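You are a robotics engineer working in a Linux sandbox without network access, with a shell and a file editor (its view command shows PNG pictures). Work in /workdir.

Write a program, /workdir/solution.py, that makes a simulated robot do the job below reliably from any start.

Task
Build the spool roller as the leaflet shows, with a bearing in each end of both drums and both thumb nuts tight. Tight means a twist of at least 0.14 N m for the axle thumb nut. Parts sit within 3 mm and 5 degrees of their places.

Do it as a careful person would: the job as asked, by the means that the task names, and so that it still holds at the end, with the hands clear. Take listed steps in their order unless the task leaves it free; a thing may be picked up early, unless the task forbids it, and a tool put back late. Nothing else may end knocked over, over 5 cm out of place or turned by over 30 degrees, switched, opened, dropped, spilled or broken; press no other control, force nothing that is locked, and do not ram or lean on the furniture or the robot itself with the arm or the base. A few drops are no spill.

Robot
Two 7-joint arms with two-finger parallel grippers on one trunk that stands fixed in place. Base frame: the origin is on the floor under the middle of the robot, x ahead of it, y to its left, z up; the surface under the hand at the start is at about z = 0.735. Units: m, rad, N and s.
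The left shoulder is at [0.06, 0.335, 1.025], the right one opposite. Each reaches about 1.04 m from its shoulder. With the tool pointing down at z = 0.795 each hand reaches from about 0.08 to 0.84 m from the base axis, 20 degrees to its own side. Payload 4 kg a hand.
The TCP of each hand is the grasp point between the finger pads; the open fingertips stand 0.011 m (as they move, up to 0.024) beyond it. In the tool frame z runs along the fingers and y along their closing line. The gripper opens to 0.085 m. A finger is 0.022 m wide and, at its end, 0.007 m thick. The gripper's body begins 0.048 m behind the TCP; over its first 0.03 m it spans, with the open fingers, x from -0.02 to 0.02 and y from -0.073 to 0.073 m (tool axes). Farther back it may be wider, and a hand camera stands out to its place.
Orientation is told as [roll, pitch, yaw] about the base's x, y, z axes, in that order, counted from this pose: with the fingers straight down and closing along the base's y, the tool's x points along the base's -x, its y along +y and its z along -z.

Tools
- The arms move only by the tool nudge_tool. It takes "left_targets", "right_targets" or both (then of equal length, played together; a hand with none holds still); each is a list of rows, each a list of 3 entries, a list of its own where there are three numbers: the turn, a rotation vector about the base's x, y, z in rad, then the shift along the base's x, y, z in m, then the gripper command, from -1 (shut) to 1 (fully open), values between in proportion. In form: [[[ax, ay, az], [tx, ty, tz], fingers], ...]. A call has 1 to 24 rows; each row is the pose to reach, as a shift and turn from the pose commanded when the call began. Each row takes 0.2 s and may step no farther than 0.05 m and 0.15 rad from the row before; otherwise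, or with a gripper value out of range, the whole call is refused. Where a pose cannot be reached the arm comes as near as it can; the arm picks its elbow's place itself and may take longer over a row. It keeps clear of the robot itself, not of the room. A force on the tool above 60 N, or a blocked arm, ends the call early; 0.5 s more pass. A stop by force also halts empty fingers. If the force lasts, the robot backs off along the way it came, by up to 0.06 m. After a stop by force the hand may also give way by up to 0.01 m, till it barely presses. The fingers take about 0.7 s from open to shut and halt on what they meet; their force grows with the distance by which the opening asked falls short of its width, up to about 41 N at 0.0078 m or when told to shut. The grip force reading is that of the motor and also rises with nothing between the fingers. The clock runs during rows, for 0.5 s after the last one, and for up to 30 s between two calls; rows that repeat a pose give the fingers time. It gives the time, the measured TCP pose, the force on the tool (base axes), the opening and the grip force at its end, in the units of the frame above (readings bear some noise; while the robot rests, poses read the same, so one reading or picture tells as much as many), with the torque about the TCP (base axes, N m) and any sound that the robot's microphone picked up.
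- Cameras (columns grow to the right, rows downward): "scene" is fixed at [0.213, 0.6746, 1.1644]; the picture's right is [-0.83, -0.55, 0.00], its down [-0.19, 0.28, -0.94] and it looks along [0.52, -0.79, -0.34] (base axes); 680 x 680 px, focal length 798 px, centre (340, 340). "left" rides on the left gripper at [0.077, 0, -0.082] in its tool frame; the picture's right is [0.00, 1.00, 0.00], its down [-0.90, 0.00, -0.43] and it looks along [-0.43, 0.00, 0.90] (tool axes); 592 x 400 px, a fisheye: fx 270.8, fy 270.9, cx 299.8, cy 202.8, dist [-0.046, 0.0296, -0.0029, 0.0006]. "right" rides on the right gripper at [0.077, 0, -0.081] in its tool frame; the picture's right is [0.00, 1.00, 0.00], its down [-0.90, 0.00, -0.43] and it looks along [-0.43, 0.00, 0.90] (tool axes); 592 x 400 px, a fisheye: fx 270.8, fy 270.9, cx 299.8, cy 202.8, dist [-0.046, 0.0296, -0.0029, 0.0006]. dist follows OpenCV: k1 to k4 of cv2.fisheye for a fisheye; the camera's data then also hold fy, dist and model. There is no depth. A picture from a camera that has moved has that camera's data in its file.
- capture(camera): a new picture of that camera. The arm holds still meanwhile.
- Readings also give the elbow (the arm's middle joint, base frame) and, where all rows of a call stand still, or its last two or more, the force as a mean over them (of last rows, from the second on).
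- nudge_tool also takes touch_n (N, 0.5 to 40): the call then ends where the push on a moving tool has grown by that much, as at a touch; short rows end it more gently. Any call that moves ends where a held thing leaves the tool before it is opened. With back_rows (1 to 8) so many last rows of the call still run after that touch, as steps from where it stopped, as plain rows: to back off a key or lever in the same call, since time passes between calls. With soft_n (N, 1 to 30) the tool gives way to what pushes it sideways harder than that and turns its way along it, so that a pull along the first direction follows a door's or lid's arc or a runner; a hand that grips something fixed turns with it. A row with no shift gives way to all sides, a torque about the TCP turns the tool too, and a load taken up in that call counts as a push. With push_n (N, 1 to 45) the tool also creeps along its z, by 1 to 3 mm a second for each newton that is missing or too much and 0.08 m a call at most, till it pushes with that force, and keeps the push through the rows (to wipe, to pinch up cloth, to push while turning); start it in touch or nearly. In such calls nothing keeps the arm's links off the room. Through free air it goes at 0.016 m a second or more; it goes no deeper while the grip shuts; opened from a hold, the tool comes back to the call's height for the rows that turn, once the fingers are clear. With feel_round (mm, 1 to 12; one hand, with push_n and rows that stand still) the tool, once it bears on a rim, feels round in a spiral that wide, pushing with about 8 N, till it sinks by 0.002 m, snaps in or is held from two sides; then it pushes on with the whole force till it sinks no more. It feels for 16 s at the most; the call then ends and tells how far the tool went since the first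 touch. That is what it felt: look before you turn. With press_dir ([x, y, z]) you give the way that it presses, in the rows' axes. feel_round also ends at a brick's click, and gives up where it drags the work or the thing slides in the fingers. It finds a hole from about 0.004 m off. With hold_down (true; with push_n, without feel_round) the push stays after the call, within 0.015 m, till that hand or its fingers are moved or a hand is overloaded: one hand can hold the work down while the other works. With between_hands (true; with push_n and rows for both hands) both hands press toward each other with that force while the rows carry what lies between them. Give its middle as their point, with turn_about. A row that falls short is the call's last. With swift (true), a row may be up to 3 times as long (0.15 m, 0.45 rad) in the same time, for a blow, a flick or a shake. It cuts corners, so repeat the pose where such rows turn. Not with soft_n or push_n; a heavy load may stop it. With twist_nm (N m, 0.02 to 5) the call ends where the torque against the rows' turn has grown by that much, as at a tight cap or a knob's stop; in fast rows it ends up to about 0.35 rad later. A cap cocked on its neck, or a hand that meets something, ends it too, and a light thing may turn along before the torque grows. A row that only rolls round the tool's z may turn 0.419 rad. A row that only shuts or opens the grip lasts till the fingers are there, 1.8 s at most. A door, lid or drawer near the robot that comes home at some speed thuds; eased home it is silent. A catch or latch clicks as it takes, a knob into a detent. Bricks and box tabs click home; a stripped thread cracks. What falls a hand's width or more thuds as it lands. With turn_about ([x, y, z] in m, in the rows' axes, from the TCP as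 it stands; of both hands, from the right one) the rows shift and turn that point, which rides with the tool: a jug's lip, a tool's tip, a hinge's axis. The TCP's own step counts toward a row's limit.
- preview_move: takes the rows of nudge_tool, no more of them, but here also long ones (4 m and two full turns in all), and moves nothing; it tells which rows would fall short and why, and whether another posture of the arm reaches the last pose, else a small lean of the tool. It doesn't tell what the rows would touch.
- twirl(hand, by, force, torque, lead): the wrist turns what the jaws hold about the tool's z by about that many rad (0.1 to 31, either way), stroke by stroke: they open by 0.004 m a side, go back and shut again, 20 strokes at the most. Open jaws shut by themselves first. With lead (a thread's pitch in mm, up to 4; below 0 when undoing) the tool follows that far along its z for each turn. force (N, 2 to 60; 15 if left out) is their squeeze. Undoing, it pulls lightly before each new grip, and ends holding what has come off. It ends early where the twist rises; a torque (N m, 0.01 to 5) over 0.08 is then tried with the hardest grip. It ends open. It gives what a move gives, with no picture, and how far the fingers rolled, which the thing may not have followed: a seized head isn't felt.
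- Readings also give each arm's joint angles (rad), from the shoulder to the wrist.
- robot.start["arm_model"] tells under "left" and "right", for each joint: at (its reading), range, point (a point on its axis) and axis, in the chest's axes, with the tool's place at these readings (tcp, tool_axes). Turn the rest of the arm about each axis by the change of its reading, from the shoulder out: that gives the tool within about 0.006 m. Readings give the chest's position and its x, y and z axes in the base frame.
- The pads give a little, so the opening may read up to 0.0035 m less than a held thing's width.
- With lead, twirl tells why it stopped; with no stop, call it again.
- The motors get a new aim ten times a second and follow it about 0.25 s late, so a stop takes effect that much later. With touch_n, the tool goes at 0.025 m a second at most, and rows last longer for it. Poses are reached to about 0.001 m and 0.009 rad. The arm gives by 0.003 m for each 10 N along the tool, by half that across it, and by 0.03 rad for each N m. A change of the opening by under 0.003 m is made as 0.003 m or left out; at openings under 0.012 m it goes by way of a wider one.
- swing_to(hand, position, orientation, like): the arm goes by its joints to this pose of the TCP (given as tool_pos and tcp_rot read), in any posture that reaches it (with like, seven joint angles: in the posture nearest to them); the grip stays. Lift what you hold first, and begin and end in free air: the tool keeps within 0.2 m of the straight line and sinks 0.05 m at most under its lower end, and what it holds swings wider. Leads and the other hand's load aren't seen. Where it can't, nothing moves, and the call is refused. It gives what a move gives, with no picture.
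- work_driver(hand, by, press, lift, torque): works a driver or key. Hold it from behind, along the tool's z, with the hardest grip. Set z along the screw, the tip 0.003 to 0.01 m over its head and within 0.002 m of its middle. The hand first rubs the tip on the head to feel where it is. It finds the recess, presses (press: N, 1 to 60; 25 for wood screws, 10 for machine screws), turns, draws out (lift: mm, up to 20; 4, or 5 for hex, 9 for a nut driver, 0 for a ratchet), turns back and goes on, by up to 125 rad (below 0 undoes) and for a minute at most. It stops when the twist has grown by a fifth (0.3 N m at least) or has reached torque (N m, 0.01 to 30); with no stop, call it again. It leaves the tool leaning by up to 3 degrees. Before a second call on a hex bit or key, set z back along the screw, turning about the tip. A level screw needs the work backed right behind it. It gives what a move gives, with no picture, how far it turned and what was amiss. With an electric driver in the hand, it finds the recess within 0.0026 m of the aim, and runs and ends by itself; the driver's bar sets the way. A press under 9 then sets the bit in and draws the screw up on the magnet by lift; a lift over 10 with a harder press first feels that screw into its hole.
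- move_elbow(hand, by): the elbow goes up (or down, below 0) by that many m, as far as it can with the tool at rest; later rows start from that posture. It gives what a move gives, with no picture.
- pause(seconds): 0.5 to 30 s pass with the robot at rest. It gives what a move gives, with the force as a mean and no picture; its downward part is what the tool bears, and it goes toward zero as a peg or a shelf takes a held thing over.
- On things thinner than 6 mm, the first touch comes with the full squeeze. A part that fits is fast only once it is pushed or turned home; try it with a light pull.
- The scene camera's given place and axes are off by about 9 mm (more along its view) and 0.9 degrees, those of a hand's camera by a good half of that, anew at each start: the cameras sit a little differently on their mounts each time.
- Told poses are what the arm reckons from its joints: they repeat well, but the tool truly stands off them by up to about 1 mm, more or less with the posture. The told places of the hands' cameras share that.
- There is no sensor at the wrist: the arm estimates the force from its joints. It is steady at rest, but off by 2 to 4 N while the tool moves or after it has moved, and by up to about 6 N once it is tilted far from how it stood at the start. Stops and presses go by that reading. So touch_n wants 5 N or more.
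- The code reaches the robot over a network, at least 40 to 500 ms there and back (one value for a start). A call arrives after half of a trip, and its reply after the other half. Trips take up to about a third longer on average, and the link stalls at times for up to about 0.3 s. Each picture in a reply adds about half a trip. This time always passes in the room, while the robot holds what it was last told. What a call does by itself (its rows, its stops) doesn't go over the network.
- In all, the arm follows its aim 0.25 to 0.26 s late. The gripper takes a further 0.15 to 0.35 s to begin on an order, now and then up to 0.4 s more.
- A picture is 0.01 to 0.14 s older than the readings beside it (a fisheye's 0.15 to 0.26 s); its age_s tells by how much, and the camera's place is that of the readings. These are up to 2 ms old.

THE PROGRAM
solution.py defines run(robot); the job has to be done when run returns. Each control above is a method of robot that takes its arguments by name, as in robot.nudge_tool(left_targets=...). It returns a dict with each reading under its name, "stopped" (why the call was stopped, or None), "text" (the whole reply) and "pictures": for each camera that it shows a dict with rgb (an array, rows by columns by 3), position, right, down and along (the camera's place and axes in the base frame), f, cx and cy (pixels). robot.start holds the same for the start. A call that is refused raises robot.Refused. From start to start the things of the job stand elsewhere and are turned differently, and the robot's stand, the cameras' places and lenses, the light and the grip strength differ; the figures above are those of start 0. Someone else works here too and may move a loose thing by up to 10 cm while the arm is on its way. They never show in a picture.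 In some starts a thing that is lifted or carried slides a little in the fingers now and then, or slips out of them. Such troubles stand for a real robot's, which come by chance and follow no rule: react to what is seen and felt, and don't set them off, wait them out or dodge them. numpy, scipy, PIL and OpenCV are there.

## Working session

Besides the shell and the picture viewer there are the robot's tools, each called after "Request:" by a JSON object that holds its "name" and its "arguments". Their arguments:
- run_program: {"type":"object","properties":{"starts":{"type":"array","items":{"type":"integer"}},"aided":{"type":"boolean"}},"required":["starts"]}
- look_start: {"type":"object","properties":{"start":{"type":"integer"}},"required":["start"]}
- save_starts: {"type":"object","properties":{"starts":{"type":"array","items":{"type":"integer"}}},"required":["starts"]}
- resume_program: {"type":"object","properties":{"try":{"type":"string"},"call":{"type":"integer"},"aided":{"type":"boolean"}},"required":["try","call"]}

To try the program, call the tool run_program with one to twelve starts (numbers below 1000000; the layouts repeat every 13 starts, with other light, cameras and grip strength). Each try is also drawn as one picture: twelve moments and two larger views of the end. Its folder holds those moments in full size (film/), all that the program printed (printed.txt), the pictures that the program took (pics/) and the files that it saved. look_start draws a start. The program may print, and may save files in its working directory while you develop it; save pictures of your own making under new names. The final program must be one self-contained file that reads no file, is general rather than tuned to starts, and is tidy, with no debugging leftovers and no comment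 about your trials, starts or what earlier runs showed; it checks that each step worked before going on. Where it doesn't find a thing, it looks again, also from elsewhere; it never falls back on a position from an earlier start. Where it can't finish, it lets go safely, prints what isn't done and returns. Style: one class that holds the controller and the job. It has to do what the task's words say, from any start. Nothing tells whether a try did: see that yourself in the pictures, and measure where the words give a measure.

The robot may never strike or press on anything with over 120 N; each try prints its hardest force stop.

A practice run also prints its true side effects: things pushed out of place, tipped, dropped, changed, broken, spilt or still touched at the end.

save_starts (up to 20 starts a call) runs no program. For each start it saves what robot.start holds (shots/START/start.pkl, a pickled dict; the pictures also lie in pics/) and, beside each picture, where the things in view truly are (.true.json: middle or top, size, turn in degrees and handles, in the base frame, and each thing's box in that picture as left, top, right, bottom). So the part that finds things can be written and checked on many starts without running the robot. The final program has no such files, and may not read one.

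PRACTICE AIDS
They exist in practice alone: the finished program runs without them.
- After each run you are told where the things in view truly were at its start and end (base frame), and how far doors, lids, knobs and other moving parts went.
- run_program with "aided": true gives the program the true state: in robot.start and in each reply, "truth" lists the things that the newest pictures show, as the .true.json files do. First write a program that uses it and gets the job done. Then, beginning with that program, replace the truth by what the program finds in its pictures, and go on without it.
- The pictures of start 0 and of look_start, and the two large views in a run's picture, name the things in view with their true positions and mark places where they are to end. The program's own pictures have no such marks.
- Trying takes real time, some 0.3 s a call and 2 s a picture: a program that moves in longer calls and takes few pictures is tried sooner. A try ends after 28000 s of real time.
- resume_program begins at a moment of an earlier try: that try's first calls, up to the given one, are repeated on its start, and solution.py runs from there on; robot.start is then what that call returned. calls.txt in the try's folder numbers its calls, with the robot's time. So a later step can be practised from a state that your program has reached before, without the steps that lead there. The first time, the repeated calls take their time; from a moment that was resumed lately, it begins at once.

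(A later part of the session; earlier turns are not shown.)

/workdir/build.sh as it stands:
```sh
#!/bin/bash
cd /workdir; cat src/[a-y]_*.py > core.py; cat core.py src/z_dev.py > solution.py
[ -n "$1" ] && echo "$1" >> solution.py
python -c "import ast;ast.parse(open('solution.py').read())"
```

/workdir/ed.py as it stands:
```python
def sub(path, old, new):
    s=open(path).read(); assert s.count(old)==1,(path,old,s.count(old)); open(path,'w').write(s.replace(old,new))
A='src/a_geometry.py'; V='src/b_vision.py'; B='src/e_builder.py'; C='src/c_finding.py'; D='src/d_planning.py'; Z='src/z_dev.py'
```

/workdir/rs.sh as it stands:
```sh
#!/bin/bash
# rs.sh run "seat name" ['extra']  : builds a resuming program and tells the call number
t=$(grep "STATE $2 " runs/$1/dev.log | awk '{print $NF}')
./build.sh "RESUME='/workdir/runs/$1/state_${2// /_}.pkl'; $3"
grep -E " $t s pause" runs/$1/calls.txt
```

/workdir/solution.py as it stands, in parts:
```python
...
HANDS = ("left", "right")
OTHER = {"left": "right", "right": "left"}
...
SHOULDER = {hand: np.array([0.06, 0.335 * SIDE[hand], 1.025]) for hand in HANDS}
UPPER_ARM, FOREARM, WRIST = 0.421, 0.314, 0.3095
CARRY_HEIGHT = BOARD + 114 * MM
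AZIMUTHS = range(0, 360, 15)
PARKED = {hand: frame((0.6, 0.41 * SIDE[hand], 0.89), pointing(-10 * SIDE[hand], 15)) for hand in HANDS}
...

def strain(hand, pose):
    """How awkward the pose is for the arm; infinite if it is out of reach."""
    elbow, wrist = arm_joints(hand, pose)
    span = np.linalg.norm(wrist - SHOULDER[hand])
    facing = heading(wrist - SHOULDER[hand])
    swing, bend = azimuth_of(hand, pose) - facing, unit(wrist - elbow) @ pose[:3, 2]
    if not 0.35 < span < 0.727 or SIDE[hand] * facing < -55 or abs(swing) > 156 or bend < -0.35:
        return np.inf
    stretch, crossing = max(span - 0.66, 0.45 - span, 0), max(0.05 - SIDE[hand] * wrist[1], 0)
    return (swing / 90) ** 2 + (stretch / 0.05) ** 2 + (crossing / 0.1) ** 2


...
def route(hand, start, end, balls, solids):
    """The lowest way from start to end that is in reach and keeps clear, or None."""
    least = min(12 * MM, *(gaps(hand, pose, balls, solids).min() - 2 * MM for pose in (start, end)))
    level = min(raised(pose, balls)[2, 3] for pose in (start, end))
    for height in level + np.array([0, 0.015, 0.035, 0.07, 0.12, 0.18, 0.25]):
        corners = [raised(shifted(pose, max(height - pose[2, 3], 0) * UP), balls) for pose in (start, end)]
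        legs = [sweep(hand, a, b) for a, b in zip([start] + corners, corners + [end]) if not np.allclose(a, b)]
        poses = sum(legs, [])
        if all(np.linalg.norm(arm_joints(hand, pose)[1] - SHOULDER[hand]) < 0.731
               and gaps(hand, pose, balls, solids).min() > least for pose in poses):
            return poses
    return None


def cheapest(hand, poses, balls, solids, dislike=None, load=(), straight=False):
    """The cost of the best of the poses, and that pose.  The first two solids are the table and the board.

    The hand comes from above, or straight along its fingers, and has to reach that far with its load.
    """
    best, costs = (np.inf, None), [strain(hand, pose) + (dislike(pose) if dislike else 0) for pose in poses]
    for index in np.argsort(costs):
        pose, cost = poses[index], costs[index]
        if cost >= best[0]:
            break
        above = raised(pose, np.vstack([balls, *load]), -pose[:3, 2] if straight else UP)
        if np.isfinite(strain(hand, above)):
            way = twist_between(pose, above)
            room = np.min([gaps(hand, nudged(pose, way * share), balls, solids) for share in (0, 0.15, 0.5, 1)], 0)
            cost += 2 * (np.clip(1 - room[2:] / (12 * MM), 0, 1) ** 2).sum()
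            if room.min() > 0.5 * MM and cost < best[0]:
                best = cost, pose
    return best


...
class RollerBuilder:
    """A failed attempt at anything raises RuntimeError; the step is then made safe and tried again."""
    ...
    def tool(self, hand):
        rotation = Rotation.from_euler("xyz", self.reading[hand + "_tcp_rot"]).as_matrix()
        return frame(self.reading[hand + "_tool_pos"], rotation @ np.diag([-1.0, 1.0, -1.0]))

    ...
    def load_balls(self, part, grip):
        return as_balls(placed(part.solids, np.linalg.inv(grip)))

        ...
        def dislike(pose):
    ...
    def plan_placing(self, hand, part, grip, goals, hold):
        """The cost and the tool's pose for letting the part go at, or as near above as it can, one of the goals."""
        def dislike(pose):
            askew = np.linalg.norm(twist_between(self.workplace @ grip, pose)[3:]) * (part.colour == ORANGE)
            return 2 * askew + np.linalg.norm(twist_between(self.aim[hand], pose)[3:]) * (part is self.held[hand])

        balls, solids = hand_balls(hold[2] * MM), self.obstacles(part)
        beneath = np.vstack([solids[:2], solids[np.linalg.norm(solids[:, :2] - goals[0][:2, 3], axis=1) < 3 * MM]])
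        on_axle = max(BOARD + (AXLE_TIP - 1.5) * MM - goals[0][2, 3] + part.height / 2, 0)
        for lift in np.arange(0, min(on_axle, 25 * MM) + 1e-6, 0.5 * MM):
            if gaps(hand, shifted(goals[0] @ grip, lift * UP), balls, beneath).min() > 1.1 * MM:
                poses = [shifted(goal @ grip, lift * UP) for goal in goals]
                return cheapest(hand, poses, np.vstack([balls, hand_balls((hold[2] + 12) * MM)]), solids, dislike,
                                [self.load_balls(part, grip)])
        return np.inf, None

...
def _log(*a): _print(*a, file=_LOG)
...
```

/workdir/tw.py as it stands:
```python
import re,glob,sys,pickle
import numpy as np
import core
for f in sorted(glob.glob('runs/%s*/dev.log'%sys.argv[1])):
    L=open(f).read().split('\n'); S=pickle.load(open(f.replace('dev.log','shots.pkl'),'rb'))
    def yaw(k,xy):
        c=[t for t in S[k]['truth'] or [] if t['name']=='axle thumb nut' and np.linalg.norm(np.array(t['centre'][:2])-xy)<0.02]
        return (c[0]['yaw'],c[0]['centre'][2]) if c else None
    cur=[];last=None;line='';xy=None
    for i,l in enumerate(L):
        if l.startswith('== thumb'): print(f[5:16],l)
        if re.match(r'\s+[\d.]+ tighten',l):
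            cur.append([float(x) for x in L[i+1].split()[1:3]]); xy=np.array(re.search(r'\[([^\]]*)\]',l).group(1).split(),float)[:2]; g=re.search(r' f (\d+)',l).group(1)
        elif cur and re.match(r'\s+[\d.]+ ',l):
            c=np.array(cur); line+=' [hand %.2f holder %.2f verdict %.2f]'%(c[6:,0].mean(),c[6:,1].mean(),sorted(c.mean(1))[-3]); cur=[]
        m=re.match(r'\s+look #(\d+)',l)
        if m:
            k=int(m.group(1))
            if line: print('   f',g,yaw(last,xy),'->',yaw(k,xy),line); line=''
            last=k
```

```bash
cd /workdir && python - <<'EOF'
from ed import *
sub(D,'''def strain(hand, pose):
    """How awkward the pose is for the arm; infinite if it is out of reach."""''','''def strain(hand, pose, reach=REACH):
    """How awkward the pose is for the arm; infinite if it is out of reach."""''')
sub(D,"if not 0.35 < span < 0.727 or","if not 0.35 < span < reach or")
sub(D,'''UPPER_ARM, FOREARM, WRIST = 0.421, 0.314, 0.3095
''','''UPPER_ARM, FOREARM, WRIST = 0.421, 0.314, 0.3095
REACH, FULL_REACH = 0.727, 0.731  # Shoulder to wrist: plans keep a margin for a part that ends up held askew.
''')
sub(D,"- SHOULDER[hand]) < 0.731","- SHOULDER[hand]) < FULL_REACH")
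sub(D,"def cheapest(hand, poses, balls, solids, dislike=None, load=(), straight=False):","def cheapest(hand, poses, balls, solids, dislike=None, load=(), straight=False, reach=REACH):")
sub(D,"[strain(hand, pose) + (dislike(pose) if dislike else 0) for pose in poses]","[strain(hand, pose, reach) + (dislike(pose) if dislike else 0) for pose in poses]")
sub(D,"if np.isfinite(strain(hand, above)):","if np.isfinite(strain(hand, above, reach)):")
sub(B,"[self.load_balls(part, grip)])\n        return np.inf, None","[self.load_balls(part, grip)], reach=FULL_REACH if part is self.held[hand] else REACH)\n        return np.inf, None")
EOF
cat > /tmp/hook.py <<'EOF'
_ms=RollerBuilder.make_safe
def _hook(self):
    seat=next((s for s in self.seats if not s.done),None)
    if seat is not None and seat.tight and self.steadying:
        hand=OTHER[self.steadying]
        def tr():
            r=self.robot.capture(camera=hand); return [(t['centre'],t['yaw']) for t in r['truth'] if 'nut' in t['name'] or 'axle cheek' in t['name']]
        _log("BEFORE",tr())
        for torque in (0.14,0.2,0.5):
            self.reading=self.robot.twirl(hand=hand,by=1.0,force=60,torque=torque)
            _log("TWIRL",torque,self.reading['text'][:330].replace('\n',' | '),tr())
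        self.aim={h:self.tool(h) for h in HANDS}
    _ms(self)
RollerBuilder.make_safe=_hook
EOF
./rs.sh 030_start102 "thumb nut 2" "$(echo; cat /tmp/hook.py)"; tail -22 solution.py | head -5
```

```text
371 635.3 s pause
    try: b.build()
    except Exception:
        _log(traceback.format_exc()); _print(traceback.format_exc()[-700:])
    finally:
        _log("END", b.reading["time"], "cpu", time.process_time())
```

Request:
{"name": "resume_program", "arguments": {"try": "030_start102", "call": 371, "aided": true}}

```text
start 102: the program ran to its end; ended at 906 s after 152 calls; force stops 0; side effects: none; picture: runs/031_start102/film.png
truly, at the start (base frame, m): drum bearing middle [0.585, 0.105, 0.756], turned -90.0 degrees; roller drum middle [0.712, 0.248, 0.783], turned -8.0 degrees; drum bearing middle [0.605, 0.165, 0.756], turned -90.0 degrees; drum bearing middle [0.585, -0.165, 0.756], turned -90.0 degrees; roller drum middle [0.753, -0.202, 0.783], turned -67.0 degrees; drum bearing middle [0.605, -0.225, 0.756], turned -90.0 degrees; loose cheek middle [0.736, -0.03, 0.758], turned -90.0 degrees; axle thumb nut middle [0.537, 0.017, 0.753], turned -125.0 degrees; axle thumb nut middle [0.673, -0.066, 0.753], turned -27.0 degrees; axle cheek middle [0.616, -0.03, 0.794], turned -90.0 degrees; spool roller kit board middle [0.655, -0.03, 0.746], turned -90.0 degrees
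truly, at the end (base frame, m): roller drum middle [0.62, 0.02, 0.791], turned -9.0 degrees; roller drum middle [0.607, -0.079, 0.791], turned -76.0 degrees; loose cheek middle [0.61, -0.028, 0.832], turned -98.0 degrees; axle thumb nut middle [0.62, 0.02, 0.844], turned -2.0 degrees; axle thumb nut middle [0.607, -0.079, 0.844], turned 104.0 degrees; axle cheek middle [0.61, -0.029, 0.794], turned -98.0 degrees; spool roller kit board middle [0.655, -0.03, 0.746], turned -90.0 degrees
thumb nut 2: in place
The spool roller is built.
```

```bash
cd /workdir && r=$(ls runs | tail -1); grep -E "BEFORE|TWIRL|PRINT" runs/$r/dev.log | cut -c1-620; python tw.py ${r:0:3} | tail -2
```

```text
BEFORE [([0.62, 0.02, 0.844], 5.0), ([0.618, -0.08, 0.844], 111.0), ([0.615, -0.03, 0.794], -91.0)]
TWIRL 0.14 time: 868.7 | left_tool_pos: [0.6155, 0.0288, 0.7918] | left_tcp_rot: [0.003, 0.873, 2.094] | left_force: [1.2, 0.0, -2.8] | left_mean force: [1.19, 0.05, -2.72] | left_torque: [-0.54, -0.14, -0.14] | left_grip_width: 0.0297 | left_finger_force: 24.3 | left_joint angles: [0.052, 0.932, -0.237, 1.847, -1.984, 0.51, 2.801] | left_elbow: [0.3969, 0. [([0.62, 0.02, 0.844], 6.0), ([0.619, -0.08, 0.844], 112.0), ([0.616, -0.03, 0.794], -90.0)]
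TWIRL 0.2 time: 881.5 | left_tool_pos: [0.6156, 0.0288, 0.7918] | left_tcp_rot: [0.003, 0.873, 2.094] | left_force: [0.8, -0.1, -2.3] | left_mean force: [0.45, -0.17, -2.4] | left_torque: [-0.5, -0.16, -0.05] | left_grip_width: 0.0297 | left_finger_force: 24.0 | left_joint angles: [0.052, 0.932, -0.237, 1.848, -1.984, 0.51, 2.801] | left_elbow: [0.3969, 0. [([0.62, 0.02, 0.844], 5.0), ([0.618, -0.08, 0.844], 111.0), ([0.615, -0.029, 0.794], -91.0)]
TWIRL 0.5 time: 889.2 | left_tool_pos: [0.6156, 0.0288, 0.7918] | left_tcp_rot: [0.005, 0.873, 2.094] | left_force: [0.7, -0.5, -1.5] | left_mean force: [1.02, -0.24, -1.57] | left_torque: [-0.36, -0.15, 0.06] | left_grip_width: 0.0297 | left_finger_force: 23.8 | left_joint angles: [0.054, 0.934, -0.237, 1.847, -1.984, 0.51, 2.8] | left_elbow: [0.3969, 0.3 [([0.62, 0.02, 0.844], -2.0), ([0.607, -0.079, 0.844], 104.0), ([0.61, -0.029, 0.794], -98.0)]
PRINT thumb nut 2: in place
PRINT The spool roller is built.
031_start10 == thumb nut 2
   f 24 (111.0, 0.844) -> (104.0, 0.844)  [hand 0.18 holder 0.21 verdict 0.26] [hand 0.09 holder 0.22 verdict 0.23]
```

```bash
cd /workdir && ls runs/031_start102; grep -n twirl runs/031_start102/calls.txt | cut -c1-300; cat > /tmp/hook.py <<'EOF'
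_ms=RollerBuilder.make_safe
def _hook(self):
    seat=next((s for s in self.seats if not s.done),None)
    if seat is not None and seat.tight and self.steadying:
        hand=OTHER[self.steadying]
        def tr():
            r=self.robot.capture(camera=hand); return [t['yaw'] for t in r['truth'] if 'nut' in t['name'] or 'axle cheek' in t['name']]
        _log("BEFORE",tr())
        for torque in (0.14,0.17,0.2,0.25):
            self.reading=self.robot.twirl(hand=hand,by=1.0,force=60,torque=torque)
            _log("TWIRL",torque,self.reading['stopped'],[l for l in self.reading['text'].split('\n') if not l.startswith(('left','right','chest','time','truth'))],tr())
        self.aim={h:self.tool(h) for h in HANDS}
    _ms(self)
RollerBuilder.make_safe=_hook
EOF
./rs.sh 030_start108 "thumb nut 2" "$(echo; cat /tmp/hook.py)"
```

```text
calls.txt
dev.log
film
film.png
pics
printed.txt
shots.pkl
solution.py
510:510 868.7 s twirl
512:512 881.5 s twirl
514:514 889.2 s twirl
471 812.2 s pause
```

```bash
cd /workdir; ls; cat build.sh; wc -l src/*.py; awk 'length>120{print FILENAME": "FNR": "length}' src/[a-e]*.py
```

```text
__pycache__
build.sh
cases.pkl
core.py
d10.npy
dr.sh
dv.py
ed.py
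ev.sh
geo.py
kin.py
last.sh
lg.sh
lib.py
m1.py
mock.py
mont.py
mounts.pkl
normal.pkl
pics
rs.sh
runs
shots
show.py
slips.py
solution.py
src
src_bak1
src_bak2
src_wip0
start0
summ.py
sv.py
t1.py
t10.py
t11.py
t12.py
t13.py
t14.py
t2.py
t20.py
t21.py
t3.py
t30.py
t31.py
t32.py
t33.py
t34.py
t35.py
t36.py
t37.py
t38.py
t39.py
t4.py
t40.py
t41.py
t42.py
t5.py
t6.py
t7.py
t8.py
t9.py
tw.py
v
#!/bin/bash
cd /workdir; cat src/[a-y]_*.py > core.py; cat core.py src/z_dev.py > solution.py
[ -n "$1" ] && echo "$1" >> solution.py
python -c "import ast;ast.parse(open('solution.py').read())"
  301 src/a_geometry.py
  205 src/b_vision.py
  243 src/c_finding.py
  182 src/d_planning.py
  821 src/e_builder.py
  117 src/z_dev.py
 1869 total
src/c_finding.py: 83: 121
src/c_finding.py: 119: 122
src/c_finding.py: 144: 121
src/c_finding.py: 183: 136
src/c_finding.py: 239: 121
src/d_planning.py: 20: 123
src/d_planning.py: 91: 121
src/d_planning.py: 145: 129
src/e_builder.py: 390: 126
src/e_builder.py: 456: 126
src/e_builder.py: 466: 121
src/e_builder.py: 468: 123
src/e_builder.py: 641: 130
```

```bash
cd /workdir; cat src/a_geometry.py src/b_vision.py
```

```text
"""Builds the spool roller: two bearings, two drums, two more bearings, the loose cheek, two thumb nuts.

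Parts are found by colour and measured by fitting their outlines to the pictures.  Every move is
checked against solid models of the hands and of the things on the table.
"""
from functools import lru_cache
from itertools import groupby, product
from types import SimpleNamespace

import cv2
import numpy as np
from scipy import ndimage
from scipy.linalg import block_diag
from scipy.spatial.transform import Rotation

cv2.setNumThreads(1)

MM = 0.001
UP = np.array([0.0, 0.0, 1.0])
TABLE = 0.735
BOARD = TABLE + 11 * MM
HANDS = ("left", "right")
OTHER = {"left": "right", "right": "left"}
SIDE = {"left": 1.0, "right": -1.0}


# ---------------------------------------------------------------- poses (4 x 4 matrices)

def unit(v):
    return v / (np.linalg.norm(v, axis=-1, keepdims=True) + 1e-12)


def turn(vector):
    return Rotation.from_rotvec(vector).as_matrix()


def turn_vector(matrix):
    return Rotation.from_matrix(matrix).as_rotvec()


def frame(position=(0, 0, 0), rotation=np.eye(3)):
    pose = np.eye(4)
    pose[:3, :3], pose[:3, 3] = rotation, position
    return pose


def apply(pose, points):
    return np.asarray(points) @ pose[:3, :3].T + pose[:3, 3]


def shifted(pose, shift):
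    return frame(pose[:3, 3] + shift, pose[:3, :3])


def nudged(pose, twist):
    """The pose shifted and turned about its own origin, both in base axes."""
    return frame(pose[:3, 3] + twist[:3], turn(twist[3:]) @ pose[:3, :3])


def twist_between(start, end):
    return np.r_[end[:3, 3] - start[:3, 3], turn_vector(end[:3, :3] @ start[:3, :3].T)]


def near(start, end, distance, angle=0.1):
    twist = twist_between(start, end)
    return np.linalg.norm(twist[:3]) < distance and np.linalg.norm(twist[3:]) < angle


def heading(vector):
    return np.degrees(np.arctan2(vector[1], vector[0]))


def wrapped(degrees):
    return (degrees + 180.0) % 360.0 - 180.0


def leaning(azimuth, tilt):
    """The rotation whose z leans by tilt from straight up toward azimuth (degrees)."""
    return turn(np.radians(azimuth) * UP) @ turn([0, np.radians(tilt), 0])


def pointing(azimuth, tilt):
    """Tool axes with the fingers tilted from straight down toward azimuth, the camera ahead."""
    return leaning(azimuth, -tilt) @ np.diag([1.0, -1.0, -1.0])


def tilt_of(pose):
    return np.degrees(np.arccos(np.clip(pose[2, 2], -1, 1)))


# ---------------------------------------------------------------- solids
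# One row a solid: centre, half sizes, round or not, colour, axes.

PLAIN, ORANGE, BLUE, RED, BRASS, BLACK, STEEL, GREY, HOLE, EYE = range(10)
NO_SOLIDS = np.zeros((0, 17))


def block(centre, half, colour=PLAIN, rotation=np.eye(3)):
    return np.r_[np.array(centre) * MM, np.array(half) * MM, 0, colour, rotation.ravel()][None]


def rod(radius, low, high, colour=PLAIN, x=0.0):
    solid = block((x, 0, (low + high) / 2), (radius, radius, (high - low) / 2), colour)
    solid[0, 6] = 1
    return solid


def placed(solids, pose):
    solids = solids.copy()
    solids[:, :3] = apply(pose, solids[:, :3])
    solids[:, 8:] = (pose[:3, :3] @ solids[:, 8:].reshape(-1, 3, 3)).reshape(-1, 9)
    return solids


def in_solid_axes(vectors, solids):
    axes = solids[:, 8:].reshape(-1, 3, 3).transpose(1, 0, 2).reshape(3, -1)
    return (vectors @ axes).reshape(len(vectors), len(solids), 3)


def local_points(points, solids):
    return in_solid_axes(points, solids) - np.einsum("mi,mij->mj", solids[:, :3], solids[:, 8:].reshape(-1, 3, 3))


def distances(points, solids):
    """Signed distance of each point from each solid."""
    local = local_points(points, solids)
    beyond = np.abs(local) - solids[:, 3:6]
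    rods = solids[:, 6] > 0
    beyond[:, rods, 0] = np.hypot(local[:, rods, 0], local[:, rods, 1]) - solids[rods, 3]
    beyond[:, rods, 1] = -1
    return np.linalg.norm(np.maximum(beyond, 0), axis=2) + np.minimum(beyond.max(2), 0)


def ray_depths(origin, rays, solids):
    """How far each ray runs to each solid; infinite where it misses."""
    start, way = local_points(origin[None], solids), in_solid_axes(rays, solids) + 1e-12
    middle, spread = -start / way, solids[:, 3:6] / np.abs(way)
    rods = solids[:, 6] > 0
    s, w = start[:, rods, :2], way[:, rods, :2]
    square = (w * w).sum(2)
    nearest = -(s * w).sum(2) / square
    inside = nearest ** 2 - ((s * s).sum(2) - solids[rods, 3] ** 2) / square
    middle[:, rods, 0], spread[:, rods, 0] = nearest, np.sign(inside) * np.sqrt(np.abs(inside))
    enter, leave = (middle - spread).max(2), (middle + spread).min(2)
    return np.where((enter < leave) & (enter > 0), enter, np.inf)


def as_balls(solids):
    """Balls (centre, radius) that fill the solids."""
    balls = []
    for solid in solids:
        half = solid[3:6]
        radius = max(half.min(), half.max() / 12)
        room = np.maximum(half - radius, 0)
        steps = [np.linspace(-r, r, int(np.ceil(1.8 * r / radius)) + 1) for r in room]
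        centres = np.array(list(product(*steps)))
        if solid[6]:
            centres[:, :2] *= np.minimum(1, room[0] / (np.hypot(*centres[:, :2].T) + 1e-9))[:, None]
        balls.append(np.c_[centres @ solid[8:].reshape(3, 3).T + solid[:3], np.full(len(centres), radius)])
    return np.vstack(balls)


def fingertip(opening):
    """How far the fingertips stand beyond the TCP."""
    return np.interp(opening, [0.025, 0.045, 0.06, 0.085], [0.024, 0.022, 0.019, 0.011])


def hand_solids(opening):
    """Fingers, gripper, camera and last arm link, in the tool frame."""
    gap, tip = opening / MM / 2, fingertip(opening) / MM
    solids = [block((0, 0, -66), (20, max(60, gap + 31), 18)), rod(42, -150, -72), rod(47, -360, -140),
              block((84, 0, -97), (17, 17, 17)), block((55, 0, -112), (25, 12, 12)),
              block((-45, 0, -115), (12, 20, 22)), block((55, 0, -165), (25, 45, 20))]
    for side in (-1, 1):
        solids += [block((0, side * (gap + 3.75), tip - 19), (11, 3.75, 19)),
                   block((0, side * (gap + 9), tip - 30), (11, 6, 11)),
                   block((0, side * (gap + 16), tip - 53), (19, 17, 15))]
    return np.vstack(solids)


# ---------------------------------------------------------------- outlines
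# One row a point of an edge: place, tangent, outward direction, the normals of the two faces that
# meet there, colour, and how squarely the first face has to be seen.

def edge_rows(points, tangents, outward, first, second, colour, squareness=0.0):
    columns = [np.broadcast_to(c, points.shape) for c in (points * MM, tangents, outward, first, second)]
    return np.c_[np.hstack(columns), np.full(len(points), colour), np.full(len(points), squareness)]


def circle(radius, count, x=0.0):
    angle = np.linspace(0, 2 * np.pi, 2 * count + 1)[1::2]
    normals = np.c_[np.cos(angle), np.sin(angle), 0 * angle]
    return radius * normals + [x, 0, 0], normals


def polygon(corners, step):
    """Points and outward normals along a counterclockwise line."""
    points, normals = [], []
    for a, b in zip(corners, corners[1:]):
        way = np.r_[np.subtract(b, a), 0]
        count = max(1, round(np.linalg.norm(way) / step))
        points += [np.r_[a, 0] + way * (k + 0.5) / count for k in range(count)]
        normals += [np.cross(unit(way), UP)] * count
    return np.array(points), np.array(normals)


def rims(line, low, high, colour):
    """The lower and upper edge of a wall that stands on the line."""
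    points, normals = line
    return np.vstack([edge_rows(points + z * UP, np.cross(UP, normals), normals + cap, cap, normals, colour)
                      for z, cap in ((low, -UP), (high, UP))])


def flanks(radius, low, high, count, colour, x=0.0):
    """Lines along a cylinder, of which a camera sees the two at its sides."""
    points, normals = circle(radius, 36, x)
    half = turn(UP * np.pi / 36)
    return np.vstack([edge_rows(points + z * UP, UP, normals, normals @ half, normals @ half.T, colour)
                      for z in np.linspace(low, high, count + 2)[1:-1]])


def marking(line, z, facing, colour, inward=False, squareness=0.3):
    """The border of a patch of colour on a flat face."""
    points, normals = line
    return edge_rows(points + z * UP, np.cross(UP, normals), -normals if inward else normals, facing * UP,
                     0 * UP, colour, squareness)


def placed_edges(edges, pose):
    edges = edges.copy()
    edges[:, :15] = (edges[:, :15].reshape(-1, 3) @ pose[:3, :3].T).reshape(-1, 15)
    edges[:, :3] += pose[:3, 3]
    return edges


# ---------------------------------------------------------------- the kit (mm, about each part's middle)

AXLE_X = 50.0
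AXLE_TIP = 92.5


def model(solids, edges, colour, radius, height, stand=0.0):
    """Stand is the height of the peg or supports on which the kit holds the part."""
    return SimpleNamespace(solids=np.vstack(solids), edges=np.vstack(edges), colour=colour, radius=radius * MM,
                           height=height * MM, stand=stand * MM)


def cheek_model(with_axles):
    lobe = [(AXLE_X + 15 * np.cos(a), 15 * np.sin(a)) for a in np.radians(np.linspace(15, 142, 13))]
    half = [(0, -13), (28, -13), (36, -23), (72.6, -23), (72.9, -18.5), (66, -2)] + lobe + [(36, 8.7), (0, 9.3)]
    corners = half + [(-x, y) for x, y in half[-2::-1]]
    solids, edges = [block((0, -2, 0), (50, 10.5, 3.5), ORANGE)], [rims(polygon(corners, 3), -3.5, 3.5, ORANGE)]
    for x in (-AXLE_X, AXLE_X):
        solids += [rod(14.6, -3.5, 3.5, ORANGE, x), block((1.02 * x, -11, 0), (14.5, 11.5, 3.5), ORANGE),
                   block((1.3 * x, -19, 0), (6, 3.5, 3.5), ORANGE)]
        if with_axles:
            solids.append(rod(4, 3.5, AXLE_TIP, STEEL, x))
            edges.append(flanks(4, 20, 88, 10, STEEL, x))
        else:
            points, normals = circle(4.3, 20, x)
            edges.append(rims((points, -normals), -3.5, 3.5, EYE))
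    return model(solids, edges, ORANGE, 20, 7, 0 if with_axles else 9)


def bearing_model():
    edges = [marking(circle(radius, 28), 3.5 * end, end, RED, inward)
             for end in (-1, 1) for radius, inward in ((9.3, False), (6.1, True))]
    return model([rod(11, -3.5, 3.5)], edges, RED, 11, 7, 7)


def drum_model():
    solids = [rod(15, -37, 37, BLUE), rod(18, -37, -34, BLUE), rod(18, 34, 37, BLUE)]
    edges = [rims(circle(18, 40), -37, -34, BLUE), rims(circle(18, 40), 34, 37, BLUE), flanks(15, -34, 34, 14, BLUE)]
    return model(solids, edges, BLUE, 18, 74)


def nut_model():
    edges = [rims(circle(12.2, 32), -2.5, 7, BLACK), flanks(12.2, -2.5, 7, 3, BLACK),
             marking(circle(4, 16), 7, 1, HOLE), marking(circle(4, 10), -7, -1, HOLE, squareness=0.6),
             rims(circle(7.5, 24), -7, -2.5, BRASS), flanks(7.5, -7, -2.5, 2, BRASS)]
    return model([rod(12.2, -2.5, 7, BLACK), rod(7.5, -7, -2.5, BRASS)], edges, BLACK, 12.2, 14)


def board_model():
    line = polygon([(-300, -150), (300, -150), (300, 150), (-300, 150), (-300, -150)], 15)
    return model([block((0, 0, -5.5), (300, 150, 5.5))], [marking(line, 0, 1, GREY, squareness=0.1)], GREY, 0, 11)


MODELS = {"axle cheek": cheek_model(True), "loose cheek": cheek_model(False), "drum": drum_model(),
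          "bearing": bearing_model(), "nut": nut_model(), "board": board_model()}
STANDS = {"bearing": np.vstack([rod(4, -3.5, 0.5), rod(8, -10.5, -3.5)]),
          "loose cheek": np.vstack([block((x, -2, -8), (5, 14, 4.5)) for x in (-27, 27)])}
LEAFLET = block((0, 240, 115), (225, 25, 150), PLAIN, turn([np.radians(-25), 0, 0]))
TABLE_TOP = block((700, 0, TABLE / MM - 50), (900, 1200, 50))

# The leaflet's steps: the part, its places along the axle cheek, and the height of its middle above the cheek's.
STEPS = (("lower bearing", "bearing", (-AXLE_X, AXLE_X), 7.0),
         ("drum", "drum", (-AXLE_X, AXLE_X), 41.5),
         ("upper bearing", "bearing", (-AXLE_X, AXLE_X), 76.0),
         ("loose cheek", "loose cheek", (0.0,), 83.0),
         ("thumb nut", "nut", (-AXLE_X, AXLE_X), 94.0))


# ---------------------------------------------------------------- pictures

# For each colour: weights of red, green and blue that make it stand out, and the least step of that
# sum, as a share of the brightness, that counts as an edge.  No weights: any change counts.
CUES = {ORANGE: ((1, -1, 0), 0.25), EYE: ((1, -1, 0), 0.25), BLUE: ((-0.5, -0.5, 1), 0.25),
        RED: ((1, -0.5, -0.5), 0.18), BRASS: ((0, 1, -1), 0.2), GREY: ((-1, 0, 1), 0.15),
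        HOLE: ((-0.33, -0.33, -0.33), 0.25), BLACK: ((0, 0, 0), 0.12), STEEL: ((0, 0, 0), 0.12),
        PLAIN: ((0, 0, 0), 0.12)}
CUE_TABLE = np.array([np.r_[CUES[colour]] for colour in sorted(CUES)], np.float32)
NOT_ORANGE = np.array([1, -5, 4])


def camera_pose(picture):
    axes = np.column_stack([picture["right"], picture["down"], picture["along"]])
    return frame(picture["position"], Rotation.from_matrix(axes).as_matrix())


def lens_factor(picture, angle):
    return 1 + sum(k * angle ** (2 * n + 2) for n, k in enumerate(picture["dist"]))


def focal_lengths(picture):
    return np.array([picture["f"], picture.get("fy", picture["f"])])


def project(view, points):
    picture, local = view.picture, (points - view.pose[:3, 3]) @ view.pose[:3, :3]
    if "dist" in picture:
        off_axis = np.hypot(local[..., 0], local[..., 1]) + 1e-12
        angle = np.minimum(np.arctan2(off_axis, local[..., 2]), 1.5)
        scale = angle * lens_factor(picture, angle) / off_axis
    else:
        scale = 1 / np.maximum(local[..., 2], 1e-3)
    return local[..., :2] * scale[..., None] * focal_lengths(picture) + [picture["cx"], picture["cy"]]


def rays_through(view, pixels):
    picture = view.picture
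    flat = (np.asarray(pixels, float) - [picture["cx"], picture["cy"]]) / focal_lengths(picture)
    if "dist" in picture:
        angle = off_axis = np.hypot(flat[:, 0], flat[:, 1]) + 1e-12
        for _ in range(6):
            angle = off_axis / lens_factor(picture, angle)
        flat = flat * (np.tan(np.minimum(angle, 1.5)) / off_axis)[:, None]
    return unit(np.c_[flat, np.ones(len(flat))]) @ view.pose[:3, :3].T


def on_level(view, rays, z):
    eye = view.pose[:3, 3]
    return eye + rays * ((z - eye[2]) / np.minimum(rays[:, 2], -0.02))[:, None]


def in_picture(view, pixels, border=6):
    picture = view.picture
    rows, columns = picture["rgb"].shape[:2]
    inside = (np.abs(pixels - [columns / 2, rows / 2]) < [columns / 2 - border, rows / 2 - border]).all(-1)
    if "dist" in picture:
        inside &= np.hypot(pixels[..., 0] - columns / 2, pixels[..., 1] - rows / 2) < columns / 2 - border - 6
    return inside


def sample(view, pixels):
    pixels = pixels.astype(np.float32)
    return cv2.remap(view.picture["rgb"], pixels[..., 0], pixels[..., 1], cv2.INTER_LINEAR).astype(np.float32)


def standout(rgb, colour):
    return rgb @ CUE_TABLE[colour, :3] / (rgb.mean(-1) + 10)


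def near_sight(eye, centre, radius, solids):
    """The solids that may cover, or lie behind, a ball as seen from the eye."""
    way, offsets = unit(centre - eye), solids[:, :3] - eye
    along = offsets @ way
    aside = np.linalg.norm(offsets - along[:, None] * way, axis=1)
    cone = 1.2 * radius * np.maximum(along / np.linalg.norm(centre - eye), 1)
    return solids[aside < np.linalg.norm(solids[:, 3:6], axis=1) + cone]


def seen_edges(view, edges, solids):
    """Those edge points that the view should show, with the direction across the edge."""
    eye = view.pose[:3, 3]
    back = unit(eye - edges[:, :3])
    shown = ((back * edges[:, 9:12]).sum(1) > edges[:, 16]) != ((back * edges[:, 12:15]).sum(1) > 0)
    edges, back = edges[shown], back[shown]
    shown = in_picture(view, project(view, edges[:, :3]))
    edges, back = edges[shown], back[shown]
    across = unit(np.cross(edges[:, 3:6], back))
    across *= np.sign((across * edges[:, 6:9]).sum(1))[:, None]
    if len(edges):
        centre = edges[:, :3].mean(0)
        solids = near_sight(eye, centre, np.linalg.norm(edges[:, :3] - centre, axis=1).max(), solids)
        probes = edges[:, :3] + 0.8 * MM * across + 0.3 * MM * edges[:, 9:12] - eye
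        depths = ray_depths(eye, unit(probes), solids)
        covered = depths < np.linalg.norm(probes, axis=1)[:, None] - 1 * MM
        blended = np.isfinite(depths) & (solids[:, 7] == edges[:, 15:16])
        shown = ~(covered | blended).any(1)
        edges, across = edges[shown], across[shown]
    return edges[:, :3], across, edges[:, 15].astype(int)


def edge_offsets(view, points, across, colours, reach):
    """Searches across each edge point for the edge: its offset in pixels, and whether there is one."""
    pixel = np.linalg.norm(points - view.pose[:3, 3], axis=1) / view.picture["f"]
    steps = np.arange(-reach - 2.5, reach + 2.6, 0.5)
    rgb = sample(view, project(view, points[:, None] + (across * pixel[:, None])[:, None] * steps[:, None]))
    weights, least = CUE_TABLE[colours, :3], CUE_TABLE[colours, 3]
    level, brightness = np.einsum("nkc,nc->nk", rgb, weights), rgb.mean(2) + 10
    by_hue = np.abs(weights.sum(1)) < 0.1
    share = np.where(by_hue[:, None], level / brightness, np.sign(weights.sum(1))[:, None] * np.log(brightness))
    drop = share[:, :-4] - share[:, 4:]
    slope = np.maximum(level[:, :-2] - level[:, 2:], 0)[:, 1:-1]
    free = ~weights.any(1)
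    if free.any():
        logs = np.log(rgb[free] + 10)
        drop[free] = np.sqrt(((logs[:, :-4] - logs[:, 4:]) ** 2).mean(2))
        slope[free] = ((rgb[free][:, :-2] - rgb[free][:, 2:]) ** 2).sum(2)[:, 1:-1]
    steps = steps[2:-2]
    rows = np.arange(len(points))
    best = 3 + (drop * np.exp(-0.5 * (steps / reach) ** 2))[:, 3:-3].argmax(1)
    window = best[:, None] + np.arange(-3, 4)
    mass = slope[rows[:, None], window] ** 2 + 1e-6
    peak = drop[rows, best]
    found = (peak > least) & (peak >= 0.9 * drop[rows[:, None], window].max(1))
    found &= (colours != RED) | (rgb[rows[:, None], window[:, :4]].sum(1) @ NOT_ORANGE > 0)
    glow = 0.25 * np.isin(colours, (ORANGE, EYE)) - 0.3 * (colours == BLUE)
    return (mass * steps[window]).sum(1) / mass.sum(1) - glow, found, pixel


def edge_pulls(view, edges, solids, reach):
    """For the edges found: their points, the pixels that a metre of shift is worth, their offsets.

    Also, by colour, how many edge points the view should show and how many it does show in place.
    """
    points, across, colours = seen_edges(view, edges, solids)
    if len(points) < 6:
        return np.zeros((0, 3)), np.zeros((0, 3)), np.zeros(0), np.zeros((2, len(CUE_TABLE)))
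    offsets, found, pixel = edge_offsets(view, points, across, colours, reach)
    in_place = found / (1 + (offsets / 1.3) ** 4)
    counts = [np.bincount(colours, weights, len(CUE_TABLE)) for weights in (None, in_place)]
    return points[found], (across / pixel[:, None])[found], offsets[found], np.array(counts)


def fit(things, views, obstacles, reaches=(6, 3, 2, 2), mount=None):
    """Moves the things until their outlines lie on the edges in the views, and notes how well they do.

    A thing's leeway says how far it may shift and turn; all views but the last may slip a little.
    Given the leeway of the camera on its mount, this corrects the camera too and returns that.
    """
    slips = [SLIP] * (len(views) - 1) + [SLIP * (1e-3 if mount is None else 1)]
    leeways = [thing.leeway for thing in things] + slips + [SLIP * 1e-3 if mount is None else mount]
    stiffness = block_diag(*[np.linalg.inv(leeway @ leeway.T) for leeway in leeways])
    state = np.zeros((len(leeways), 6))
    starts = [thing.pose for thing in things]
    for reach in reaches:
        solids = np.vstack([obstacles] + [placed(thing.solids, thing.pose) for thing in things])
        counts = np.zeros((len(things), len(views), 2, len(CUE_TABLE)))
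        rows, offsets = [], []
        for v, view in enumerate(views):
            mounted = view.pose @ nudged(np.eye(4), state[-1])
            slipped = SimpleNamespace(picture=view.picture, pose=nudged(mounted, state[len(things) + v]))
            eye, axes, blockers = slipped.pose[:3, 3], slipped.pose[:3, :3], np.vstack([solids, view.hands])
            for n, thing in enumerate(things):
                points, pull, offset, counts[n, v] = edge_pulls(slipped, placed_edges(thing.edges, thing.pose),
                                                                blockers, reach)
                row, lever = np.zeros((len(pull), len(leeways), 6)), np.cross(points - eye, pull)
                row[:, n] = np.c_[pull, np.cross(points - thing.pose[:3, 3], pull)]
                row[:, len(things) + v] = -np.c_[pull, lever]
                row[:, -1] = -np.c_[pull @ axes, lever @ axes]
                rows.append(row.reshape(len(pull), state.size))
                offsets.append(offset)
        rows, offsets = np.vstack(rows), np.concatenate(offsets)
        step = np.zeros(state.size)
        for softness in (reach / 2, reach / 3, reach / 4):
            weighted = rows.T / (1 + ((offsets - rows @ step) / softness) ** 2)
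            step = np.linalg.solve(weighted @ rows + stiffness, weighted @ offsets - stiffness @ state.ravel())
        state += step.reshape(-1, 6)
        for thing, start, twist, count in zip(things, starts, state, counts):
            thing.pose, thing.expected, thing.matched = nudged(start, twist), count[:, 0], count[:, 1]
            thing.match = thing.matched.sum() / (thing.expected.sum() + 5)
    return nudged(np.eye(4), state[-1])


def leeway_of(shift, turns, axes=np.eye(3)):
    """Standard deviations (mm, degrees) along and about the given axes."""
    return np.kron(np.eye(2), axes) @ np.diag(np.r_[np.multiply(shift, MM), np.radians(turns)])


SLIP = leeway_of((0.5, 0.5, 0.5), (0.12, 0.12, 0.12))
RESTING = leeway_of((10, 10, 0.05), (0.02, 0.02, 15))
LEVEL = leeway_of((10, 10, 4), (0.02, 0.02, 15))
FREE = leeway_of((6, 6, 3), (15, 15, 15))
ON_AXLE = leeway_of((0.3, 0.3, 5), (0.2, 0.2, 0.2))
MOUNTING = leeway_of((5, 5, 5), (0.5, 0.5, 0.5))


def new_thing(kind, pose=None, leeway=RESTING):
    """A thing whose pose is None isn't known to be anywhere."""
    return SimpleNamespace(kind=kind, pose=pose, leeway=leeway, match=0.0, **vars(MODELS[kind]))


def copy_of(thing, **changes):
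    return SimpleNamespace(**{**vars(thing), **changes})
```

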